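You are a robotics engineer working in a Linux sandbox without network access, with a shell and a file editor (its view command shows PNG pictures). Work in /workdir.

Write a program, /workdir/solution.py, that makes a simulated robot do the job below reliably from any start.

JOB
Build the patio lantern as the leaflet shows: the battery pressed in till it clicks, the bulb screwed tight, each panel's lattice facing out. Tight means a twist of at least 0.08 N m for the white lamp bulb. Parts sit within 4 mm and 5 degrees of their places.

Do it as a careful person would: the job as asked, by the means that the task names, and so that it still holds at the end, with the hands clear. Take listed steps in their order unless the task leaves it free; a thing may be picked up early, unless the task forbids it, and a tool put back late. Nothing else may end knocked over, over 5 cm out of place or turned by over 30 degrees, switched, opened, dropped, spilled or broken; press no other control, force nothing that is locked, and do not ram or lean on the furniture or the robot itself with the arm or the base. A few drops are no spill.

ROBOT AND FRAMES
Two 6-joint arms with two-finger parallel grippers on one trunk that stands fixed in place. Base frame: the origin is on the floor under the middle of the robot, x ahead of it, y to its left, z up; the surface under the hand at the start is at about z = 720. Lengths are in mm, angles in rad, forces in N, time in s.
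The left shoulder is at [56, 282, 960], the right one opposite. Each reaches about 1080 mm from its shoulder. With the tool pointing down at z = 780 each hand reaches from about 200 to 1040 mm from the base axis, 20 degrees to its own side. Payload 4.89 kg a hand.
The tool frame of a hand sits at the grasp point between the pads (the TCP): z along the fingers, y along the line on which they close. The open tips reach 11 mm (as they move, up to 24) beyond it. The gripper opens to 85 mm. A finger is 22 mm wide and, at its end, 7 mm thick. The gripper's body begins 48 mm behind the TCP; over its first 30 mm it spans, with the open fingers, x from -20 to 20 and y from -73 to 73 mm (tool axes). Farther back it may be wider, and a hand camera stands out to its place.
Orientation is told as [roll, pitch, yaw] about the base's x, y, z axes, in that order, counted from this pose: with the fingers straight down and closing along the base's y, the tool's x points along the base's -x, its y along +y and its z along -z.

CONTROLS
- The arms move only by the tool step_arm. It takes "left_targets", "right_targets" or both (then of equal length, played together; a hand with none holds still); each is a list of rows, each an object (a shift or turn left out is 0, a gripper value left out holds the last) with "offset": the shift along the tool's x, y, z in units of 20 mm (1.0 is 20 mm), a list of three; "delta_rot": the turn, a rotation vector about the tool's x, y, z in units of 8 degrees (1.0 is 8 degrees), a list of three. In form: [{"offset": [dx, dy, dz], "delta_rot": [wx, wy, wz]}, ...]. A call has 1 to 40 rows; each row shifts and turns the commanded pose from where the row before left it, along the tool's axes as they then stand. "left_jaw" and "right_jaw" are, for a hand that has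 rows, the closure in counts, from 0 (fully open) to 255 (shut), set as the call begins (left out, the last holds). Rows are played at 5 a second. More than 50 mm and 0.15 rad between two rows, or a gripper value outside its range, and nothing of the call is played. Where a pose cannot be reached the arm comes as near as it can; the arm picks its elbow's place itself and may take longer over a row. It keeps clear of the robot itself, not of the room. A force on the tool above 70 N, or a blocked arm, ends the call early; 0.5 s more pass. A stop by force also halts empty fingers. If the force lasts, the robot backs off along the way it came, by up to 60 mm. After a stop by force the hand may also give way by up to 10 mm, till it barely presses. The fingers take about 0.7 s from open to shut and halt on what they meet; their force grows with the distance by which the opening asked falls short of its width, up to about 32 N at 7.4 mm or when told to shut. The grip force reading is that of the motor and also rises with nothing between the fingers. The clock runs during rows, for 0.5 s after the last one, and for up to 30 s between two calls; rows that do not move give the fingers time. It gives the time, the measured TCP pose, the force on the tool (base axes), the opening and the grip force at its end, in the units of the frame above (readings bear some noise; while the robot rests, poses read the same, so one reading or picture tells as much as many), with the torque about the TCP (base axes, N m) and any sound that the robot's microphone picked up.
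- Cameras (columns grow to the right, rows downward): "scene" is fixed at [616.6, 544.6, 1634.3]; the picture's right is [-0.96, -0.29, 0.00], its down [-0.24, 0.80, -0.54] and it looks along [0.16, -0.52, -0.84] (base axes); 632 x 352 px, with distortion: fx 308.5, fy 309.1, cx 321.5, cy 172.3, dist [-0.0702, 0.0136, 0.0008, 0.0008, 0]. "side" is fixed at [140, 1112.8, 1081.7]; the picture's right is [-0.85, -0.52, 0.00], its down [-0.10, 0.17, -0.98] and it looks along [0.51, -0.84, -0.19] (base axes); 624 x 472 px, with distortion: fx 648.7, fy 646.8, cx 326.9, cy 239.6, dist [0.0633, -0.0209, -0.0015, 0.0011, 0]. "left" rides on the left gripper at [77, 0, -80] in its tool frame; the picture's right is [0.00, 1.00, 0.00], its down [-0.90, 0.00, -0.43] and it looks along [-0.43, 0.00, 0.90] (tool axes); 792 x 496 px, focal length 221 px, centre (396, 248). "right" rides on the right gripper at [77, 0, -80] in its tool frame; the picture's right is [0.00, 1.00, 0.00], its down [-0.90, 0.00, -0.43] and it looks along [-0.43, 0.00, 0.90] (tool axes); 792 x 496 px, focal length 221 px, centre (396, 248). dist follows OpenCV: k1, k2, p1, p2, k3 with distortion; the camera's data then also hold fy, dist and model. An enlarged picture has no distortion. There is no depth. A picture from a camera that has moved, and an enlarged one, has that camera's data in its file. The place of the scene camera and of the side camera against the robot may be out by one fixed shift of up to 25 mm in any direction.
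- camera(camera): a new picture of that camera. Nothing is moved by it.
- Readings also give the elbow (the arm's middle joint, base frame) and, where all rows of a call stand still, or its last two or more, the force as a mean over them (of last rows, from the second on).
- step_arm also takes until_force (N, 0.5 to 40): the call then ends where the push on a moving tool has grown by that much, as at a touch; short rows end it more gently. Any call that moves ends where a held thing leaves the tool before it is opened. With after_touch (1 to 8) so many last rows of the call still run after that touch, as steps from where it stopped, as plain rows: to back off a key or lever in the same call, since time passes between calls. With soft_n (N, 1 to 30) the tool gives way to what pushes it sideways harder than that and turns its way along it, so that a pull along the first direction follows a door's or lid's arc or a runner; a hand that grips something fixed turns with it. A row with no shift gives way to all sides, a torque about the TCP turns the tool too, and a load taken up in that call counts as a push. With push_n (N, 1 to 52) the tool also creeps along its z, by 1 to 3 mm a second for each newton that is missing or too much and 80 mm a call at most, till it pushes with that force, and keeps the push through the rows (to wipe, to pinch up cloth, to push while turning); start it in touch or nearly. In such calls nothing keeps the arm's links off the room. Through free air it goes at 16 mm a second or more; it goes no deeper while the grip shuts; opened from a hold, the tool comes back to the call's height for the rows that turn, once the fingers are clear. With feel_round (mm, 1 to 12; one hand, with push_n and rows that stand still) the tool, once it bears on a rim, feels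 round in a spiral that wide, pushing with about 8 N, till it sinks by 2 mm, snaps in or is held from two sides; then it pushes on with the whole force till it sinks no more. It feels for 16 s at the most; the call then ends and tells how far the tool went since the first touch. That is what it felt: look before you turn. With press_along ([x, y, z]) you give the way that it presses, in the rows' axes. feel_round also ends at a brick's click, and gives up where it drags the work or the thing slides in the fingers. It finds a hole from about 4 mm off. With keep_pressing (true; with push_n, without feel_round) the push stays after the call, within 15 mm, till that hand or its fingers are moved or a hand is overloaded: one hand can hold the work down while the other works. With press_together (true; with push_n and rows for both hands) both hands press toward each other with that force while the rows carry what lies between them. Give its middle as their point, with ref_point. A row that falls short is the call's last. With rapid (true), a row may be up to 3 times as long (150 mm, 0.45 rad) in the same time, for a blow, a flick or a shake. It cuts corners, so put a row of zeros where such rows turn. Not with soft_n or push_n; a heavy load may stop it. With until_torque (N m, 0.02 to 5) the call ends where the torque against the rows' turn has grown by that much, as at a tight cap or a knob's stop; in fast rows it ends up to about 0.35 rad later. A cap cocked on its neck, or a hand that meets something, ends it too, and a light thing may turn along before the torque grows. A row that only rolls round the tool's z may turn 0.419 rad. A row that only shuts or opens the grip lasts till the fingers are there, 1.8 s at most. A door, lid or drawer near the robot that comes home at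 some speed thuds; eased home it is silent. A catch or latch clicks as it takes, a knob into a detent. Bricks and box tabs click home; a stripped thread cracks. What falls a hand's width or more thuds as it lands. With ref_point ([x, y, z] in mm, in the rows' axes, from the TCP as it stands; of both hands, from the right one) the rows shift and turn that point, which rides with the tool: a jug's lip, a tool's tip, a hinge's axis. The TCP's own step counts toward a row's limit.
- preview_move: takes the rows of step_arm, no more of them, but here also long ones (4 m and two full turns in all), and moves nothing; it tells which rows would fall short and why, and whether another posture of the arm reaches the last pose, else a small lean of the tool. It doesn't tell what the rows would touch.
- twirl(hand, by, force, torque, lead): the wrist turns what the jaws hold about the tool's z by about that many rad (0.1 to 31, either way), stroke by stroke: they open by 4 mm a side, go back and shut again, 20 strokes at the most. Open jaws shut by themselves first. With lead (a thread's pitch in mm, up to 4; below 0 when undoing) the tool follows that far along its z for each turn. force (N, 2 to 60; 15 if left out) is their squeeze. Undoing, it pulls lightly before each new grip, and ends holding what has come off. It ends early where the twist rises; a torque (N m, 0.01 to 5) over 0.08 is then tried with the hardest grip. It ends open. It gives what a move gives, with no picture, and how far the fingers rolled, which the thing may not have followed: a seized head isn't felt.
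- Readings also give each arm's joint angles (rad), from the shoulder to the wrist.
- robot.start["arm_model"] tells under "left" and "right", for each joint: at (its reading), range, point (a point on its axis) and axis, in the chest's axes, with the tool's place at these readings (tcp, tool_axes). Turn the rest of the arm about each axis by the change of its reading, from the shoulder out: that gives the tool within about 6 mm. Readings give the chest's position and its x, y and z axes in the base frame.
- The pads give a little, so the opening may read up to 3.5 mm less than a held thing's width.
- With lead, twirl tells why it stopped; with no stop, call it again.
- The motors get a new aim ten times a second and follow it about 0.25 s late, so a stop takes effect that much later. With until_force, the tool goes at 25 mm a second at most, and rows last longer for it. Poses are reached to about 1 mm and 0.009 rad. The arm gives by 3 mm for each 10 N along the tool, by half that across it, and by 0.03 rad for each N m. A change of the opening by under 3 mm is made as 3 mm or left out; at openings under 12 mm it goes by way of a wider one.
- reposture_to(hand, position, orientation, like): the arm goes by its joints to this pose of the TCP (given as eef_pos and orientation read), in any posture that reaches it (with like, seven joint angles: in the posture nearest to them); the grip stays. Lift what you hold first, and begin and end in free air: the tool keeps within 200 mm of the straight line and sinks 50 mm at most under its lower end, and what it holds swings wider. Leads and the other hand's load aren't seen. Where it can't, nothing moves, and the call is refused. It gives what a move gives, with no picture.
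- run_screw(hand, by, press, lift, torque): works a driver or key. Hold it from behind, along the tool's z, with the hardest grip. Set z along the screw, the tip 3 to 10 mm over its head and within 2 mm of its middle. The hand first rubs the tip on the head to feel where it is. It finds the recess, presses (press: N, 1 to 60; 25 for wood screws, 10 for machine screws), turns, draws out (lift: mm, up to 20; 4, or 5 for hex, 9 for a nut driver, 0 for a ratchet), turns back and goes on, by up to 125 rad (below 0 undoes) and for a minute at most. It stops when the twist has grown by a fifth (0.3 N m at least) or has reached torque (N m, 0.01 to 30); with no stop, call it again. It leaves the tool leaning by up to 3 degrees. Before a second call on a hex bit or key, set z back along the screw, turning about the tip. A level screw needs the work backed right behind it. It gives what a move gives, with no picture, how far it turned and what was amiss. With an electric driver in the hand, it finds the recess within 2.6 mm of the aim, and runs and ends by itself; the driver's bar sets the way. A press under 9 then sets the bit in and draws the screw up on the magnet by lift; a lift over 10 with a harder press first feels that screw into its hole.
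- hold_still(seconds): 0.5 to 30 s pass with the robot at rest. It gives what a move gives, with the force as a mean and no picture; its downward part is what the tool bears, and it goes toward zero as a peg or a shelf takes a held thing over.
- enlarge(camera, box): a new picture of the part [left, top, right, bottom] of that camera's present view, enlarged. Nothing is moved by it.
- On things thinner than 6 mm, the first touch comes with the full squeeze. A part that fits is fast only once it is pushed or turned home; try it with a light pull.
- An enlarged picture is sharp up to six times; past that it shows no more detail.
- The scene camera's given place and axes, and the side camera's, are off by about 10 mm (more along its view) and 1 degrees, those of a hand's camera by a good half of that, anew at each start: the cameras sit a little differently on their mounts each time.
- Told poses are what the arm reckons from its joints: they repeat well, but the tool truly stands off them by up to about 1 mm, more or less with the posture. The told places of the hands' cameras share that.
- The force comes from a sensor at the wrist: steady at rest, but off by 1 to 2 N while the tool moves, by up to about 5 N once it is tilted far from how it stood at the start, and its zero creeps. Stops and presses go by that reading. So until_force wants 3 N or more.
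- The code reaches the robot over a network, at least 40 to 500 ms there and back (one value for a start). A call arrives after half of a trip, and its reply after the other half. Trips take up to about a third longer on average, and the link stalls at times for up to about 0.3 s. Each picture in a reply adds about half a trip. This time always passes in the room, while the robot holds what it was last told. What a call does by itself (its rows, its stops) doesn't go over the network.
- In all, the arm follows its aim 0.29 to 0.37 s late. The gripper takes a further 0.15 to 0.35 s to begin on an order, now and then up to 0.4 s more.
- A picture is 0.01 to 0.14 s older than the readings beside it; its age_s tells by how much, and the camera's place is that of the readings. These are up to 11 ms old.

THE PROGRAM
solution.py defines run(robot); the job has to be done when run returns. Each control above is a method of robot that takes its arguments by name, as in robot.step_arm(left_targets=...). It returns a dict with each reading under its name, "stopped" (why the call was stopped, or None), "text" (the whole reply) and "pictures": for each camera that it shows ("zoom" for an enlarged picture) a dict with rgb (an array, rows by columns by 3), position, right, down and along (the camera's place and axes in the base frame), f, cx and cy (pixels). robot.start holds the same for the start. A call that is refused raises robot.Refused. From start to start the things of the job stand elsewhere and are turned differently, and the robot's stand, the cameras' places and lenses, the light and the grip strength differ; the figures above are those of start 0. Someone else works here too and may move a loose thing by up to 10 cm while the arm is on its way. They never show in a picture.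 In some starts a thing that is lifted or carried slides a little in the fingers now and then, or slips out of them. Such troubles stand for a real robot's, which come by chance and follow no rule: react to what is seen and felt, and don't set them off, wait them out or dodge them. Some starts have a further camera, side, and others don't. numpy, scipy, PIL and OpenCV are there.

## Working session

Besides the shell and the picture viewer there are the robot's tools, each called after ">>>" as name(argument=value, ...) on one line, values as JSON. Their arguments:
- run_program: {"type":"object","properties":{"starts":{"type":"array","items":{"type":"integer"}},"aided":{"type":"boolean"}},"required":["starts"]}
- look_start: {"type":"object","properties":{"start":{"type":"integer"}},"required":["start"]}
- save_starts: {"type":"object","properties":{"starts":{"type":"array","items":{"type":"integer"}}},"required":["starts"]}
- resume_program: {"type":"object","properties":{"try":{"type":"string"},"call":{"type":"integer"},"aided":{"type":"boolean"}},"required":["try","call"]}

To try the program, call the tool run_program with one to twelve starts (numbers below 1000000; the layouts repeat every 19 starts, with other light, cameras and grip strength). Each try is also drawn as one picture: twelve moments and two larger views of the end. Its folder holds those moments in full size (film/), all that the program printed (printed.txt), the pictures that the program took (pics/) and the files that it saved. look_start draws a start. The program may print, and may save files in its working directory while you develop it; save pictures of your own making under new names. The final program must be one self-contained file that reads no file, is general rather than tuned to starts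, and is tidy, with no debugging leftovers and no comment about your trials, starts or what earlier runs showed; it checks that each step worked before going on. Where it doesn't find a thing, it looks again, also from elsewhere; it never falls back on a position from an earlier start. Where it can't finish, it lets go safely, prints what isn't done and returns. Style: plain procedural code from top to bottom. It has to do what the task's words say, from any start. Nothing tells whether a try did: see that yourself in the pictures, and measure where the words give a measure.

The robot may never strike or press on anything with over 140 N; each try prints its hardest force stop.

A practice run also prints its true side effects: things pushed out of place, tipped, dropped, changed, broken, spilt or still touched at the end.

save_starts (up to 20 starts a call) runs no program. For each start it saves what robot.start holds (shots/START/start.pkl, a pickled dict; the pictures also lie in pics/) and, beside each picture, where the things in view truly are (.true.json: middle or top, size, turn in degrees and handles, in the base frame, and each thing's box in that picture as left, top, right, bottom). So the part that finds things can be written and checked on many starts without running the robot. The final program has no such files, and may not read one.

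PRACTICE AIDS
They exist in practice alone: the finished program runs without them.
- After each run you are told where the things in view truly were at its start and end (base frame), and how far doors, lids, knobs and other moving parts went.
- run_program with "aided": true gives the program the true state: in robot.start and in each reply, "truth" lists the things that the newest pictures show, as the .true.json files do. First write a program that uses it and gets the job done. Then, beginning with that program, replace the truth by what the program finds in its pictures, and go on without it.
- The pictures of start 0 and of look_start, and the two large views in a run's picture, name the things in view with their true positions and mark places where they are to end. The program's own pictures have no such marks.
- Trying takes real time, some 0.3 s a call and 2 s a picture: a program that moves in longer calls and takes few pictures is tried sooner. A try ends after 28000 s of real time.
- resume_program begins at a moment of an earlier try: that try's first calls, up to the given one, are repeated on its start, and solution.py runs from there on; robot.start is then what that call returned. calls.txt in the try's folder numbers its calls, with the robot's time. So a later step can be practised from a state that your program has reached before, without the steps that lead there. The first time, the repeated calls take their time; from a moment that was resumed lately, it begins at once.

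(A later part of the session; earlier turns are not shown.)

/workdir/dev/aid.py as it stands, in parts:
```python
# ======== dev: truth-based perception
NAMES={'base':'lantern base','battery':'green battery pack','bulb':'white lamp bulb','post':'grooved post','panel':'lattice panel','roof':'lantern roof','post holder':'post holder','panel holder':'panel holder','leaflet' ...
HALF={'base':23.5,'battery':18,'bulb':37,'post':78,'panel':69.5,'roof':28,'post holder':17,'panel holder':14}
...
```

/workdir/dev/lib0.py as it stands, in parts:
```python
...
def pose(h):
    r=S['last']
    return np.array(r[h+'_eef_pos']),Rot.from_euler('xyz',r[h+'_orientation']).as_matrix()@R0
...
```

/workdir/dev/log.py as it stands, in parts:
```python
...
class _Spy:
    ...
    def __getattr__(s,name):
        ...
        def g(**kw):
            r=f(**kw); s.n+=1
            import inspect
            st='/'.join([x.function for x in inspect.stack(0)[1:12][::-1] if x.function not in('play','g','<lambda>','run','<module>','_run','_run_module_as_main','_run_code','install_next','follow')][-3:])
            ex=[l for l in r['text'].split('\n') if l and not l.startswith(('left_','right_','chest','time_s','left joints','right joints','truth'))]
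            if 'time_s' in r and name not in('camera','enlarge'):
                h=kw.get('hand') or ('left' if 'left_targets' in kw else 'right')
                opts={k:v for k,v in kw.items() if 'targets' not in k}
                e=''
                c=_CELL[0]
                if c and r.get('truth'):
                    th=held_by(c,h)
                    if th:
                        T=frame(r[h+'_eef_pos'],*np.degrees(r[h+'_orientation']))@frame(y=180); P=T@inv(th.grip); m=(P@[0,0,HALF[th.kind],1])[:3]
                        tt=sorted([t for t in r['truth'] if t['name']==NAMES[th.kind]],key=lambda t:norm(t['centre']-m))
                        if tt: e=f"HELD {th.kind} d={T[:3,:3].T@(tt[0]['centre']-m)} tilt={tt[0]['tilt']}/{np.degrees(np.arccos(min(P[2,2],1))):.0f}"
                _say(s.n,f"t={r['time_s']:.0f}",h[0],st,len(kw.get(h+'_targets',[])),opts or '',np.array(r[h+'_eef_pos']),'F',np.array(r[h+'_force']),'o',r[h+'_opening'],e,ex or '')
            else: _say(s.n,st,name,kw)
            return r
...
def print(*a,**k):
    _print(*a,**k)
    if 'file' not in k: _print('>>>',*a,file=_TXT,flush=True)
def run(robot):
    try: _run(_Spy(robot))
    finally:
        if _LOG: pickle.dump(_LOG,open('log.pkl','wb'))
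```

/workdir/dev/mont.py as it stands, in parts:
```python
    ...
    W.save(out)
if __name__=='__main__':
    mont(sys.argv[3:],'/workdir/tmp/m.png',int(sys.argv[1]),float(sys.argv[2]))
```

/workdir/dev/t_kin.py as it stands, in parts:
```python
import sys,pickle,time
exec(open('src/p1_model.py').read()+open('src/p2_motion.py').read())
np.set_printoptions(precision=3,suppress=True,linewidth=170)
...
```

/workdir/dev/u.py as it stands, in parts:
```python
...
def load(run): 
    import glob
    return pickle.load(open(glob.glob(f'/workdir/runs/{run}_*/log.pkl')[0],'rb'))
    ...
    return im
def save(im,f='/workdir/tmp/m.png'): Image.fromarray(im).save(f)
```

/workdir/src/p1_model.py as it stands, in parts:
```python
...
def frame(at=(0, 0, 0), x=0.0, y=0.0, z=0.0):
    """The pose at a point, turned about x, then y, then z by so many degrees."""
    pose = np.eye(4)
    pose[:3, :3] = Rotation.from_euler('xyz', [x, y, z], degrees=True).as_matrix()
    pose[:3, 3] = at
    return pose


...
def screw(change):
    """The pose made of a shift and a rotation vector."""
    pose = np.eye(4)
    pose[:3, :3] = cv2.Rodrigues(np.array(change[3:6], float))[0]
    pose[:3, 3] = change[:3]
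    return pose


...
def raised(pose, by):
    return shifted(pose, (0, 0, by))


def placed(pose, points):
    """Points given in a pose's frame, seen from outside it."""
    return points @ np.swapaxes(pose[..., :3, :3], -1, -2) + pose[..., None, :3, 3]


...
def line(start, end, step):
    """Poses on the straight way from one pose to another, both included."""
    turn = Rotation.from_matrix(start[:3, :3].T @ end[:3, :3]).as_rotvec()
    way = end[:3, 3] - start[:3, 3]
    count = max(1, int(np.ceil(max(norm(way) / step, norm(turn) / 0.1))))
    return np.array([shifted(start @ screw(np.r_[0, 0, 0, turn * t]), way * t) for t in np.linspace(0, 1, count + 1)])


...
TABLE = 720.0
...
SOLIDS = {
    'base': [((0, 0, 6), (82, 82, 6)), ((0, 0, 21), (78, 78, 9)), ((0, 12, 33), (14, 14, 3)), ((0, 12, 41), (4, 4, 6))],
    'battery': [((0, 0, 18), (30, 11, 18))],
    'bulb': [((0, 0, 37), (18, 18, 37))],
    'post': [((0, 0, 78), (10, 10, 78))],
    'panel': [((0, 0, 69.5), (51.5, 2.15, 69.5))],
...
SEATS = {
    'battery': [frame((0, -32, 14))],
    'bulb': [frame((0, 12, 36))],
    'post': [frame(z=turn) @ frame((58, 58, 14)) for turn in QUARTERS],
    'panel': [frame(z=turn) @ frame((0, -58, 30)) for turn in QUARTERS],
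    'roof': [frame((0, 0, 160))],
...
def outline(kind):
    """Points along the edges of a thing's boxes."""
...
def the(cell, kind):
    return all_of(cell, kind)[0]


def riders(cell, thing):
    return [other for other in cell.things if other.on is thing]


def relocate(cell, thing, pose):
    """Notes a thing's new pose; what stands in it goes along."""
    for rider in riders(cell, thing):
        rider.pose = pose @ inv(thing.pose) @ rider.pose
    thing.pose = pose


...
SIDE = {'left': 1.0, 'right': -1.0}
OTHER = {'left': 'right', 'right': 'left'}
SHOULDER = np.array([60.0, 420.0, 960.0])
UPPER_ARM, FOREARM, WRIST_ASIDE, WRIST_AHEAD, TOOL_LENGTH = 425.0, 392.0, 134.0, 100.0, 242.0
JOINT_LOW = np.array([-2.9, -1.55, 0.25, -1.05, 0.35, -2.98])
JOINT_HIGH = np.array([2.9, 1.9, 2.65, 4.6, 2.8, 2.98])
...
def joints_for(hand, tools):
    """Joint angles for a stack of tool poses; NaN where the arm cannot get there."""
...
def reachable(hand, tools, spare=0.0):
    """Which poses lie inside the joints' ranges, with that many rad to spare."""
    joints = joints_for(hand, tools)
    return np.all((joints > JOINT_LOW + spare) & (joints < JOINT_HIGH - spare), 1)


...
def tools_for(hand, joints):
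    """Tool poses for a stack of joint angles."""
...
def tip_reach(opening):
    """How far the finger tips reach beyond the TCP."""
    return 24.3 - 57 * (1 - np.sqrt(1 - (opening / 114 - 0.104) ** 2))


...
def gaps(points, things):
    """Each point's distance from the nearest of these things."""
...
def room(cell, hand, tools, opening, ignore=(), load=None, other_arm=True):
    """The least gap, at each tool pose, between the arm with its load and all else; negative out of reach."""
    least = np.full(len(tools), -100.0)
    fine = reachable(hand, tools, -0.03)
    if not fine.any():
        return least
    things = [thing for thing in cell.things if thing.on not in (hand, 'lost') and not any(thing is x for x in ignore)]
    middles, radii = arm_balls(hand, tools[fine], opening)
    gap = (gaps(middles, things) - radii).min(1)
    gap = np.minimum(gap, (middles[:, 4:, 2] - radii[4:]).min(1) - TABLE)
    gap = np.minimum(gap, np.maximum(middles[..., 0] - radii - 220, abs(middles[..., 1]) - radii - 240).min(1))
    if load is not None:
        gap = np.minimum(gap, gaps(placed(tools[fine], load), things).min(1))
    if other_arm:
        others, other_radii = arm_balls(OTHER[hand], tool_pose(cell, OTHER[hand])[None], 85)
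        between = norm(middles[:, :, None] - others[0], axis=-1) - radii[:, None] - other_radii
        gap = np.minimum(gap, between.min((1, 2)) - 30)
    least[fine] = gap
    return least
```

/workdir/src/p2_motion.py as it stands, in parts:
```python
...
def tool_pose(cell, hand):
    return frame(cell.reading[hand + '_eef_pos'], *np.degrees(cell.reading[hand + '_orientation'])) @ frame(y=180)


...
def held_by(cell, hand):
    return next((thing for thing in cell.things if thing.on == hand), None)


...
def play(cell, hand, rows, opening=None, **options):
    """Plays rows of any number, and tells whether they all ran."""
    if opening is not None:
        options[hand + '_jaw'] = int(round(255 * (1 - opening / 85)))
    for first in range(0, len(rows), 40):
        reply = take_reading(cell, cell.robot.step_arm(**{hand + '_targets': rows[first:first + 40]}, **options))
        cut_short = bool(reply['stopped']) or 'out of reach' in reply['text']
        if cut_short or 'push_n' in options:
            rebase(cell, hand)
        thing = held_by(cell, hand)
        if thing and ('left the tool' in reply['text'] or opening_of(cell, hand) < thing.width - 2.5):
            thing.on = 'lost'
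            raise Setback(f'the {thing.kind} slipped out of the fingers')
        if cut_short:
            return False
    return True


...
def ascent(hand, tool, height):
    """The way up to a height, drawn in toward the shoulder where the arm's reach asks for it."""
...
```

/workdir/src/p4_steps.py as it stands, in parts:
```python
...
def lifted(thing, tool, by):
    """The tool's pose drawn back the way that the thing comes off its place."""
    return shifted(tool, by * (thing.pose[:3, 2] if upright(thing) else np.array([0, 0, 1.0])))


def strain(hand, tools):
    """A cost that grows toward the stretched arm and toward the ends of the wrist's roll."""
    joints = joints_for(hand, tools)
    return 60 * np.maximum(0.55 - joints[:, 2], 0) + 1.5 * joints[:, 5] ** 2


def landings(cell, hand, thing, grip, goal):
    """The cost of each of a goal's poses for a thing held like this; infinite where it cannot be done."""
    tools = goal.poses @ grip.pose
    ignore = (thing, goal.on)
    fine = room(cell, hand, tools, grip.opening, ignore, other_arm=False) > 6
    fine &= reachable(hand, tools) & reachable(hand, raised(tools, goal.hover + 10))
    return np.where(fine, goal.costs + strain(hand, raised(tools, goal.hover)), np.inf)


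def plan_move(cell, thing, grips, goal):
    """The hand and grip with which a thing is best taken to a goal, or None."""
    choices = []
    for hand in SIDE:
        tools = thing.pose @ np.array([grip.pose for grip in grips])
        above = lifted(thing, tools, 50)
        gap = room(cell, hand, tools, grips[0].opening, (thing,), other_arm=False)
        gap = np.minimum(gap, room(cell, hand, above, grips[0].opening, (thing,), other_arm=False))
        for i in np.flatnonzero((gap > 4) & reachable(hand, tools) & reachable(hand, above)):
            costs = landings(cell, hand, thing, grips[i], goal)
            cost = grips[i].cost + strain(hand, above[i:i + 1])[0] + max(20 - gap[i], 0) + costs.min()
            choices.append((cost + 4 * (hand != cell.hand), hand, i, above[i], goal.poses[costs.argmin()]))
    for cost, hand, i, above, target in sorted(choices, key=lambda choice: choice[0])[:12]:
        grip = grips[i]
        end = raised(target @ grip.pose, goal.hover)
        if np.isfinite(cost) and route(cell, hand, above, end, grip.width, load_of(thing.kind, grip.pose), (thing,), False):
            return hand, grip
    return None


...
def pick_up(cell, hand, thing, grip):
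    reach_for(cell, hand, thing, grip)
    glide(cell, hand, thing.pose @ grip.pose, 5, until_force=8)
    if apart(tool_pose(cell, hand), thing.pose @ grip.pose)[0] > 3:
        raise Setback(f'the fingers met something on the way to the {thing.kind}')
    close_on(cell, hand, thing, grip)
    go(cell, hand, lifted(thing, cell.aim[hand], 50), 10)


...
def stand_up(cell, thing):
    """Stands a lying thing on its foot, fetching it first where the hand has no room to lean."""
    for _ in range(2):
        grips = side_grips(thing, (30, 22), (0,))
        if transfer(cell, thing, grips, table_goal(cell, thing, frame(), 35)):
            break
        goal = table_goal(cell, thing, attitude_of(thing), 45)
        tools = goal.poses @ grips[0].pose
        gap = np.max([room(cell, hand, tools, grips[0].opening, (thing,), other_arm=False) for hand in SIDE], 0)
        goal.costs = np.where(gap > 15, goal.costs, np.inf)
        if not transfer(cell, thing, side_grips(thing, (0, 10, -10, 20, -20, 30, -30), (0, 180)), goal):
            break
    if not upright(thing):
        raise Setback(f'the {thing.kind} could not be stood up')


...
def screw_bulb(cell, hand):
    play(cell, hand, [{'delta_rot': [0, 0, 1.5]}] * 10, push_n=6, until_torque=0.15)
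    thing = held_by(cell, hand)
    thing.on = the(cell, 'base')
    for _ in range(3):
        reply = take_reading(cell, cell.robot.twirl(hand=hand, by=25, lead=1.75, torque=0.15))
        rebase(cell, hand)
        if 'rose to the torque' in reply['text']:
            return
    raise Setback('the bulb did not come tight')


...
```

```bash
cd /workdir && cat > dev/mock.py <<'E'
# kinematic mock for testing the planner on many layouts
import sys,json,glob,pickle,time,os
exec(''.join(open(f'/workdir/src/{f}.py').read() for f in ('p1_model','p2_motion','p4_steps')))
exec(open('/workdir/dev/aid.py').read())
np.set_printoptions(precision=1,suppress=True,linewidth=170)
def layout(s):
    th={}
    for f in sorted(glob.glob(f'/workdir/shots/{s}/pics/*.true.json')):
        for t in json.load(open(f))['things']: th[(t['name'],tuple(t['centre']))]=t
    return list(th.values())
class Mock:
    class Refused(Exception): pass
    def __init__(s,n):
        d=pickle.load(open(f'/workdir/shots/{n%19}/start.pkl','rb')); s.T={h:tool_pose(SimpleNamespace(reading=d),h) for h in SIDE}; s.o={h:85. for h in SIDE}; s.n=n; s.rows=0; s.start=s.reply(); s.width=0; s.q={h:joints_for(h,s.T[h][None])[0] for h in SIDE}
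    def reply(s,text='',stopped=None):
        r=dict(text=text,stopped=stopped,time_s=s.rows/5)
        for h in SIDE:
            r[h+'_eef_pos']=s.T[h][:3,3].copy(); r[h+'_orientation']=Rotation.from_matrix((s.T[h]@frame(y=180))[:3,:3]).as_euler('xyz'); r[h+'_opening']=s.o[h]; r[h+'_force']=np.zeros(3)
        return r
    def step_arm(s,**k):
        h='left' if 'left_targets' in k else 'right'
        if h+'_jaw' in k: s.o[h]=s.width if k[h+'_jaw']==255 else 85*(1-k[h+'_jaw']/255)
        for r in k[h+'_targets']:
            d=np.r_[np.array(r.get('offset',[0,0,0]))*20.,np.array(r.get('delta_rot',[0,0,0]))*np.radians(8)]
            assert norm(d[:3])<=50 and (norm(d[3:])<=.15 or not d[:5].any()),d
            T=s.T[h]@screw(d); q=joints_for(h,T[None])[0]; s.rows+=1
            if not reachable(h,T[None],-.05)[0] or abs(q-s.q[h]).max()>1: print('   MOCK out of reach',q); return s.reply('out of reach')
            s.T[h]=T; s.q[h]=q
            if 'until_force' in k:
                th=held_by(s.cell,h)
                if th:
                    P=T@inv(th.grip); low=placed(P,outline(th.kind))[:,2].min(); b=the(s.cell,'base')
                    floor=TABLE+SEATS[th.kind][0][2,3]+{'battery':5,'bulb':5}.get(th.kind,0) if norm(P[:2,3]-b.pose[:2,3])<100 else TABLE
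                else:
                    low=T[2,3]-tip_reach(s.o[h])*-T[2,2]-11*abs(T[2,0]); floor=750 if norm(T[:2,3]-the(s.cell,'base').pose[:2,3])<40 else TABLE
                if low<floor and d[:3]@T[2,:3]<0: s.T[h]=raised(T,floor-low); return s.reply('force','force')
        if k.get('push_n',0)>20: s.T[h]=raised(s.T[h],-5)
        return s.reply('heard: snap' if k.get('push_n',0)>20 else '')
    def twirl(s,**k): return s.reply('rose to the torque')
    def hold_still(s,**k): return s.reply()
def truths(cell,cams): return layout(cell.robot.n%19)
_survey=survey
def survey(cell):
    cell.robot.cell=cell
    if cell.things: return
    _survey(cell); n=cell.robot.n
    if n>=19:
        g=np.random.default_rng(n); wall=the(cell,'leaflet').pose[0,3]-20
        for kind in ('base','roof','battery','bulb','post holder','panel holder')*2:
            t=the(cell,kind); old=t.pose
            for _ in range(40):
                m=placed(old,np.array([SOLIDS[kind][0][0]],float))[0]*[1,1,0]; k=25 if 'holder' in kind else 35 if kind=='base' else 60
                P=frame(m+np.r_[g.uniform(-k,k,2),0],z=g.uniform(-8,8) if 'holder' in kind else g.uniform(0,360))@frame(-m)@old; pts=placed(P,outline(kind))
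                if gaps(pts,[o for o in cell.things if o is not t and o.on is None and o.kind!='leaflet']).min()>30 and pts[:,0].max()<wall and pts[:,0].min()>cell.table[0,0]+5 and abs(pts[:,1]).max()<545: relocate(cell,t,P); break
def look_at(*a,**k): pass
def look_at_load(*a,**k): pass
def refind(*a): return True
def get_ready(cell): survey(cell)
def inspect_fit(*a,**k): pass
_close=close_on
def close_on(cell,hand,thing,grip): cell.robot.width=grip.width; OPS.append(f'{hand[0]}:{thing.kind[:3]}{grip.cost:.0f}'); _close(cell,hand,thing,grip)
if os.path.exists('/workdir/dev/mock_extra.py'): exec(open('/workdir/dev/mock_extra.py').read())
def trial(n):
    global OPS; OPS=[]
    t=time.time(); m=Mock(n); run(m); c=m.cell; b=the(c,'base')
    ok=len(riders(c,b))==11
    if not ok or VERB: print(n,'OK' if ok else 'FAIL',b.pose[:2,3],f'{time.time()-t:.0f}s rows={m.rows}',' '.join(OPS),flush=True)
    return m,ok
VERB=True
if __name__=='__main__':
    a,b=int(sys.argv[1]),int(sys.argv[2]); VERB=len(sys.argv)>3
    print('ok',sum(trial(n)[1] for n in range(a,b)),'of',b-a)
E
python3 dev/mock.py 0 19 v 2>&1 | uniq | cut -c1-170
```

```text
0 OK [784.  69.] 1s rows=1390 l:bas0 l:bat0 l:bat0 l:bul8 l:bul0 r:pos10 r:pos20 r:pos0 r:pos0 l:pan0 l:pan8 l:pan0 l:pan0 r:roo0
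1 OK [711.  26.] 1s rows=1401 l:bat0 l:bat0 l:bul0 l:bul0 r:pos0 r:pos0 r:pos0 r:pos10 l:pan8 l:pan8 l:pan0 l:pan0 r:roo0
2 OK [755.  17.] 2s rows=1552 r:bat10 l:bat0 r:bas0 r:bat0 l:bul10 l:bul0 l:bul0 r:pos10 r:pos10 r:pos0 r:pos10 l:pan8 l:pan0 l:pan0 l:pan0 r:roo0
SETBACK the bulb could not be stood up
3 FAIL [754.  47.] 5s rows=857 l:bas0 l:bat0 l:bat0 l:bul0 l:bul0 l:bul0 l:bul0 l:bul0 l:bul0 l:bul0 l:bul0 l:bul0 l:bul0
SETBACK there is no clear way for the left hand
4 FAIL [708. -57.] 1s rows=179 l:bul0 l:bas0
SETBACK there is no clear way for the right hand
5 FAIL [679. -66.] 2s rows=1035 l:bat0 l:bat0 l:bat10 r:bul0 r:bul0 r:bul0 r:pos0 r:pos0 r:pos0 r:pos0
6 OK [735.  74.] 1s rows=1360 l:bat0 l:bat0 l:bul0 l:bul0 r:pos0 r:pos10 r:pos0 r:pos0 l:pan0 l:pan0 l:pan0 l:pan0 l:roo0
7 OK [769.  32.] 2s rows=1409 l:bas0 l:bat0 l:bat0 l:bul0 l:bul0 r:pos0 r:pos10 r:pos0 r:pos0 l:pan8 l:pan0 l:pan0 l:pan0 r:roo0
8 OK [757. -47.] 2s rows=1353 r:bas0 l:bat0 l:bat0 l:bul0 l:bul0 r:pos0 r:pos0 r:pos0 r:pos0 r:pan8 l:pan8 l:pan0 l:pan0 r:roo0
9 OK [753.  48.] 2s rows=1596 r:roo0 r:bat0 r:bat0 r:bas8 r:bat0 r:bul0 l:bul0 r:pos10 r:pos0 r:pos0 r:pos10 l:pan0 l:pan0 l:pan0 l:pan0 r:roo0
10 OK [739. -37.] 2s rows=1453 l:bul8 r:bas0 l:bat8 l:bat0 l:bul0 r:pos0 r:pos0 r:pos0 r:pos0 l:pan0 l:pan16 l:pan0 l:pan0 r:roo0
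SETBACK there is no clear way for the right hand
11 FAIL [715.  39.] 1s rows=841 r:bas0 r:bat0 l:bat0 l:bul8 l:bul0 l:pos0 r:pos0 r:pos0 r:pos0
12 OK [735. -47.] 2s rows=1406 r:bas0 l:bat8 l:bat10 l:bul0 l:bul0 r:pos0 r:pos0 r:pos10 r:pos0 r:pan8 l:pan0 l:pan8 l:pan0 l:roo0
13 OK [739.   4.] 2s rows=1660 r:bas0 l:bat0 l:bat0 l:bat0 l:bul0 l:bul0 l:bul0 r:pos20 r:pos10 r:pos0 r:pos0 l:pan8 l:pan0 l:pan0 l:pan0 r:roo0
SETBACK there is no clear way for the left hand
14 FAIL [696.  22.] 2s rows=1436 l:bat0 l:bat0 l:bat10 l:bul0 l:bul0 l:bul0 r:pos0 r:pos0 r:pos0 r:pos0 l:pan0 l:pan0 l:pan0 l:pan0
SETBACK there is no clear way for the right hand
15 FAIL [712. -74.] 1s rows=948 l:bul0 l:bas0 r:bat8 r:bat0 l:bul0 r:pos0 r:pos0 r:pos0 r:pos0
SETBACK there is no clear way for the right hand
16 FAIL [699. -54.] 2s rows=1020 l:bul10 l:bul0 r:bas0 r:bat0 l:bat0 l:bat10 l:bul0 r:pos20 r:pos10 r:pos0 r:pos0
17 OK [785.  10.] 2s rows=1512 r:bas0 l:bat8 l:bat0 l:bul0 l:bul0 l:bul0 r:pos0 r:pos10 r:pos0 r:pos10 l:pan16 l:pan8 l:pan0 l:pan0 r:roo0
18 OK [775.   2.] 1s rows=1437 l:bas0 l:bat0 l:bat0 l:bul0 l:bul0 r:pos0 r:pos10 r:pos0 r:pos0 l:pan8 l:pan16 l:pan0 l:pan0 r:roo0
ok 12 of 19
```

```bash
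cd /workdir && cat > tmp/dr.py <<'E'
import sys; sys.argv=sys.argv
exec(open('/workdir/dev/mock.py').read().split("if __name__")[0])
_r=route; n0=[0]
def route(cell,hand,start,goal,opening,load=None,ignore=(),other_arm=True):
    r=_r(cell,hand,start,goal,opening,load,ignore,other_arm)
    if r is None and other_arm and n0[0]<1:
        n0[0]+=1
        np.set_printoptions(precision=2)
        print(hand,start[:3,3],goal[:3,3],joints_for(hand,np.array([start,goal])),'other',tool_pose(cell,OTHER[hand])[:3,3],room(cell,hand,np.array([start,goal]),opening,ignore,load))
        for H in (950,1100):
            up,down=ascent(hand,start,H),ascent(hand,goal,H); a,b=joints_for(hand,np.array([up[-1],down[-1]])); ac=tools_for(hand,np.linspace(a,b,12))
            print(H,[room(cell,hand,l,opening,ignore,load).round() for l in (up,ac,down)])
    return r
for n in map(int,sys.argv[1:]): n0[0]=0; trial(n)
E
python3 tmp/dr.py 4 5 14 | uniq | cut -c1-330
```

```text
left [717.19 -49.29 819.04] [556.4  272.71 794.43] [[ 0.45  0.92  1.07  1.98  1.57 -0.68]
 [ 0.26  0.49  2.15  2.79  2.08  1.28]] other [ 470. -540. 1080.] [52.41 41.31]
950 [array([52., 62., 72., 70., 67., 64., 62., 60., 58., 56., 54., 53.]), array([53., 39., 24., 16., 28., 40., 45., 57., 63., 61., 72., 68.]), array([41., 41., 41., 43., 46., 51., 54., 58., 64., 64., 65., 66., 67., 68.])]
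1100 [array([52., 62., 72., 70., 67., 64., 62., 60., 58., 56., 54., 53., 51., 50., 49., 49., 49., 49., 49., 50., 51., 53., 55., 58., 63.]), array([63., 45., 25., 19., 33., 46., 52., 66., 55., 69., 61., 74.]), array([41., 41., 41., 43., 46., 51., 54., 58., 64., 64., 65., 66., 67., 68., 68., 69., 70., 70., 71., 72., 72., 73., 73.,
SETBACK there is no clear way for the left hand
4 FAIL [708. -57.] 1s rows=179 l:bul0 l:bas0
right [612.64 -17.79 925.  ] [767.77 124.35 911.75] [[0.43 0.52 1.47 1.99 1.57 0.27]
 [0.49 1.01 0.69 1.84 1.53 0.1 ]] other [ 470.  540. 1080.] [14.7  27.38]
950 [array([15., 26., 29., 31.]), array([31., 23., 15.,  7., 13., 26., 38., 49., 60., 70., 74., 72.]), array([27., 38., 49., 60., 72.])]
1100 [array([15., 26., 29., 31., 32., 34., 35., 35., 33., 31., 30., 29., 28., 28., 27., 27.]), array([27., 32., 23., 15.,  7., 12., 25., 38., 50., 61., 72., 82.]), array([27., 38., 49., 60., 72., 83., 88., 89., 90., 92., 95., 98., 97., 96., 89., 89., 82.])]
SETBACK there is no clear way for the right hand
5 FAIL [679. -66.] 2s rows=1035 l:bat0 l:bat0 l:bat10 r:bul0 r:bul0 r:bul0 r:pos0 r:pos0 r:pos0 r:pos0
left [639.49  35.05 929.  ] [ 559. -254.  828.] [[ 0.39  0.55  1.42  1.97  1.57 -1.41]
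 [ 0.77  0.99  0.9   1.89  1.57 -0.19]] other [ 470. -540. 1080.] [25.64 29.52]
950 [array([26., 32., 33.]), array([33., 21.,  9., -4.,  2.,  7., 11., 14., 16., 17., 17., 16.]), array([30., 28., 26., 24., 23., 21., 20., 19., 18., 17., 16., 16.])]
1100 [array([26., 32., 33., 35., 36., 37., 38., 39., 40., 40., 41., 41., 42., 42., 42., 42.]), array([42., 29., 16.,  2., -6.,  2.,  8., 14., 18., 20., 22., 22.]), array([30., 28., 26., 24., 23., 21., 20., 19., 18., 17., 16., 16., 15., 15., 16., 16., 17., 19., 21., 23., 27., 27., 27., 22.])]
SETBACK there is no clear way for the left hand
14 FAIL [696.  22.] 2s rows=1436 l:bat0 l:bat0 l:bat10 l:bul0 l:bul0 l:bul0 r:pos0 r:pos0 r:pos0 r:pos0 l:pan0 l:pan0 l:pan0 l:pan0
```

```bash
cd /workdir && python3 - <<'E'
s=open('src/p1_model.py').read()
s=s.replace("""    gap = np.minimum(gap, np.maximum(middles[..., 0] - radii - 220, abs(middles[..., 1]) - radii - 240).min(1))
""","""    gap = np.minimum(gap, (norm(np.maximum(abs(middles) - TRUNK, 0), axis=-1) - radii).min(1))
""").replace("SHOULDER = np.array([60.0, 420.0, 960.0])\n","SHOULDER = np.array([60.0, 420.0, 960.0])\nTRUNK = np.array([200.0, 480.0, 1080.0])\n")
open('src/p1_model.py','w').write(s)
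s=open('src/p4_steps.py').read()
s=s.replace('''    """A cost that grows toward the stretched arm and toward the ends of the wrist's roll."""
    joints = joints_for(hand, tools)
    return 60 * np.maximum(0.55 - joints[:, 2], 0) + 1.5 * joints[:, 5] ** 2''','''    """A cost that grows with a stretched arm, a far rolled wrist and a reach across to the other side."""
    joints = joints_for(hand, tools)
    across = np.maximum(-SIDE[hand] * tools[:, 1, 3], 0)
    return 60 * np.maximum(0.55 - joints[:, 2], 0) + 1.5 * joints[:, 5] ** 2 + 0.08 * across''')
open('src/p4_steps.py','w').write(s)
E
python3 dev/mock.py 0 19 v 2>&1 | uniq | cut -c1-170 | grep -E "FAIL|SET|MOCK|^ok"; python3 dev/mock.py 19 120 2>&1 | uniq | cut -c1-170
```

```text
SETBACK the bulb could not be stood up
3 FAIL [754.  47.] 5s rows=857 l:bas0 l:bat0 l:bat0 l:bul0 l:bul0 l:bul0 l:bul0 l:bul0 l:bul0 l:bul0 l:bul0 l:bul0 l:bul0
ok 18 of 19
SETBACK the bulb could not be stood up
21 FAIL [779.1   7.5] 1s rows=293 l:bas0 l:bat0 l:bat0
SETBACK the bulb could not be stood up
76 FAIL [759.5  68.4] 1s rows=333 l:bas8 l:bat0 l:bat0
SETBACK the bulb could not be stood up
116 FAIL [766.6  28.4] 1s rows=313 r:bas0 l:bat0 l:bat0
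ok 98 of 101
```

```bash
cd /workdir && sed -i 's/if r is None and other_arm and n0\[0\]<1:/if r is None and n0[0]<1:/' tmp/dr.py && python3 tmp/dr.py 3 | uniq | cut -c1-400; cat > tmp/dv.py <<'E'
import sys
exec(open('/workdir/dev/mock.py').read().split("if __name__")[0])
import matplotlib; matplotlib.use('Agg'); import matplotlib.pyplot as plt
ns=list(map(int,sys.argv[1:])); fig,ax=plt.subplots(1,len(ns),figsize=(4*len(ns),7),squeeze=False)
for a,n in zip(ax[0],ns):
    m,ok=trial(n)
    for t in m.cell.things:
        p=placed(t.pose,outline(t.kind)); a.plot(p[:,0],p[:,1],'.',ms=2)
        if t.kind in('bulb','battery'): q=placed(t.pose,np.array([[0,0,0],[0,0,120.]])); a.plot(q[:,0],q[:,1],'k')
    a.set_aspect('equal'); a.set_xlim(400,1150); a.set_ylim(-600,600); a.set_title(n)
plt.tight_layout(); plt.savefig('/workdir/tmp/m.png',dpi=70)
E
python3 tmp/dv.py 3 21 76 116 | uniq | tail -1
```

```text
SETBACK the bulb could not be stood up
3 FAIL [754.  47.] 5s rows=857 l:bas0 l:bat0 l:bat0 l:bul0 l:bul0 l:bul0 l:bul0 l:bul0 l:bul0 l:bul0 l:bul0 l:bul0 l:bul0Traceback (most recent call last):
  File "/workdir/tmp/dv.py", line 3, in <module>
    import matplotlib; matplotlib.use('Agg'); import matplotlib.pyplot as plt
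    ^^^^^^^^^^^^^^^^^
ModuleNotFoundError: No module named 'matplotlib'
```

```bash
cd /workdir && python3 - <<'E'
s=open('src/p4_steps.py').read()
s=s.replace('''def landings(''','''def access(cell, hand, thing, tools, opening):
    """The room that the open hand has at each of these grips and on the way down to it."""
    above = lifted(thing, tools, 50)
    gap = np.minimum(*(room(cell, hand, poses, opening, (thing,), other_arm=False) for poses in (tools, above)))
    return np.where(reachable(hand, tools) & reachable(hand, above), gap, -100)


def landings(''')
s=s.replace('''        gap = room(cell, hand, tools, grips[0].opening, (thing,), other_arm=False)
        gap = np.minimum(gap, room(cell, hand, above, grips[0].opening, (thing,), other_arm=False))
        for i in np.flatnonzero((gap > 4) & reachable(hand, tools) & reachable(hand, above)):
''','''        gap = access(cell, hand, thing, tools, grips[0].opening)
        for i in np.flatnonzero(gap > 4):
''')
s=s.replace('''        gap = np.max([room(cell, hand, tools, grips[0].opening, (thing,), other_arm=False) for hand in SIDE], 0)
        goal.costs = np.where(gap > 15, goal.costs, np.inf)''','''        fine = [(access(cell, hand, thing, tools, grips[0].opening) > 15) & reachable(hand, tools, 0.2) for hand in SIDE]
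        goal.costs = np.where(np.any(fine, 0), goal.costs, np.inf)''')
open('src/p4_steps.py','w').write(s)
E
cat > tmp/dv.py <<'E'
import sys
exec(open('/workdir/dev/mock.py').read().split("if __name__")[0])
ims=[]
for n in map(int,sys.argv[1:]):
    m,ok=trial(n); im=np.full((600,380,3),255,np.uint8); f=lambda p:(int((p[0]-400)/2),int((600-p[1])/2))
    for t in m.cell.things:
        for p in placed(t.pose,outline(t.kind)): cv2.circle(im,f(p),1,(200,0,0) if t.kind in('bulb','battery') else (0,0,0),-1)
        if t.kind in('bulb','battery'): q=placed(t.pose,np.array([[0,0,0],[0,0,120.]])); cv2.line(im,f(q[0]),f(q[1]),(0,0,255))
    cv2.putText(im,str(n),(5,15),0,.5,(0,0,0)); ims.append(im)
cv2.imwrite('/workdir/tmp/m.png',np.hstack(ims))
E
python3 tmp/dv.py 3 21 76 116 | uniq | cut -c1-100
```

```text
3 OK [754.  47.] 2s rows=1584 l:bas0 l:bat0 l:bat0 l:bul0 l:bul0 l:bul0 r:pos0 r:pos10 r:pos0 r:pos0
SETBACK the bulb could not be stood up
21 FAIL [779.1   7.5] 1s rows=293 l:bas0 l:bat0 l:bat0
SETBACK the bulb could not be stood up
76 FAIL [759.5  68.4] 1s rows=333 l:bas8 l:bat0 l:bat0
SETBACK the bulb could not be stood up
116 FAIL [766.6  28.4] 1s rows=313 r:bas0 l:bat0 l:bat0
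```

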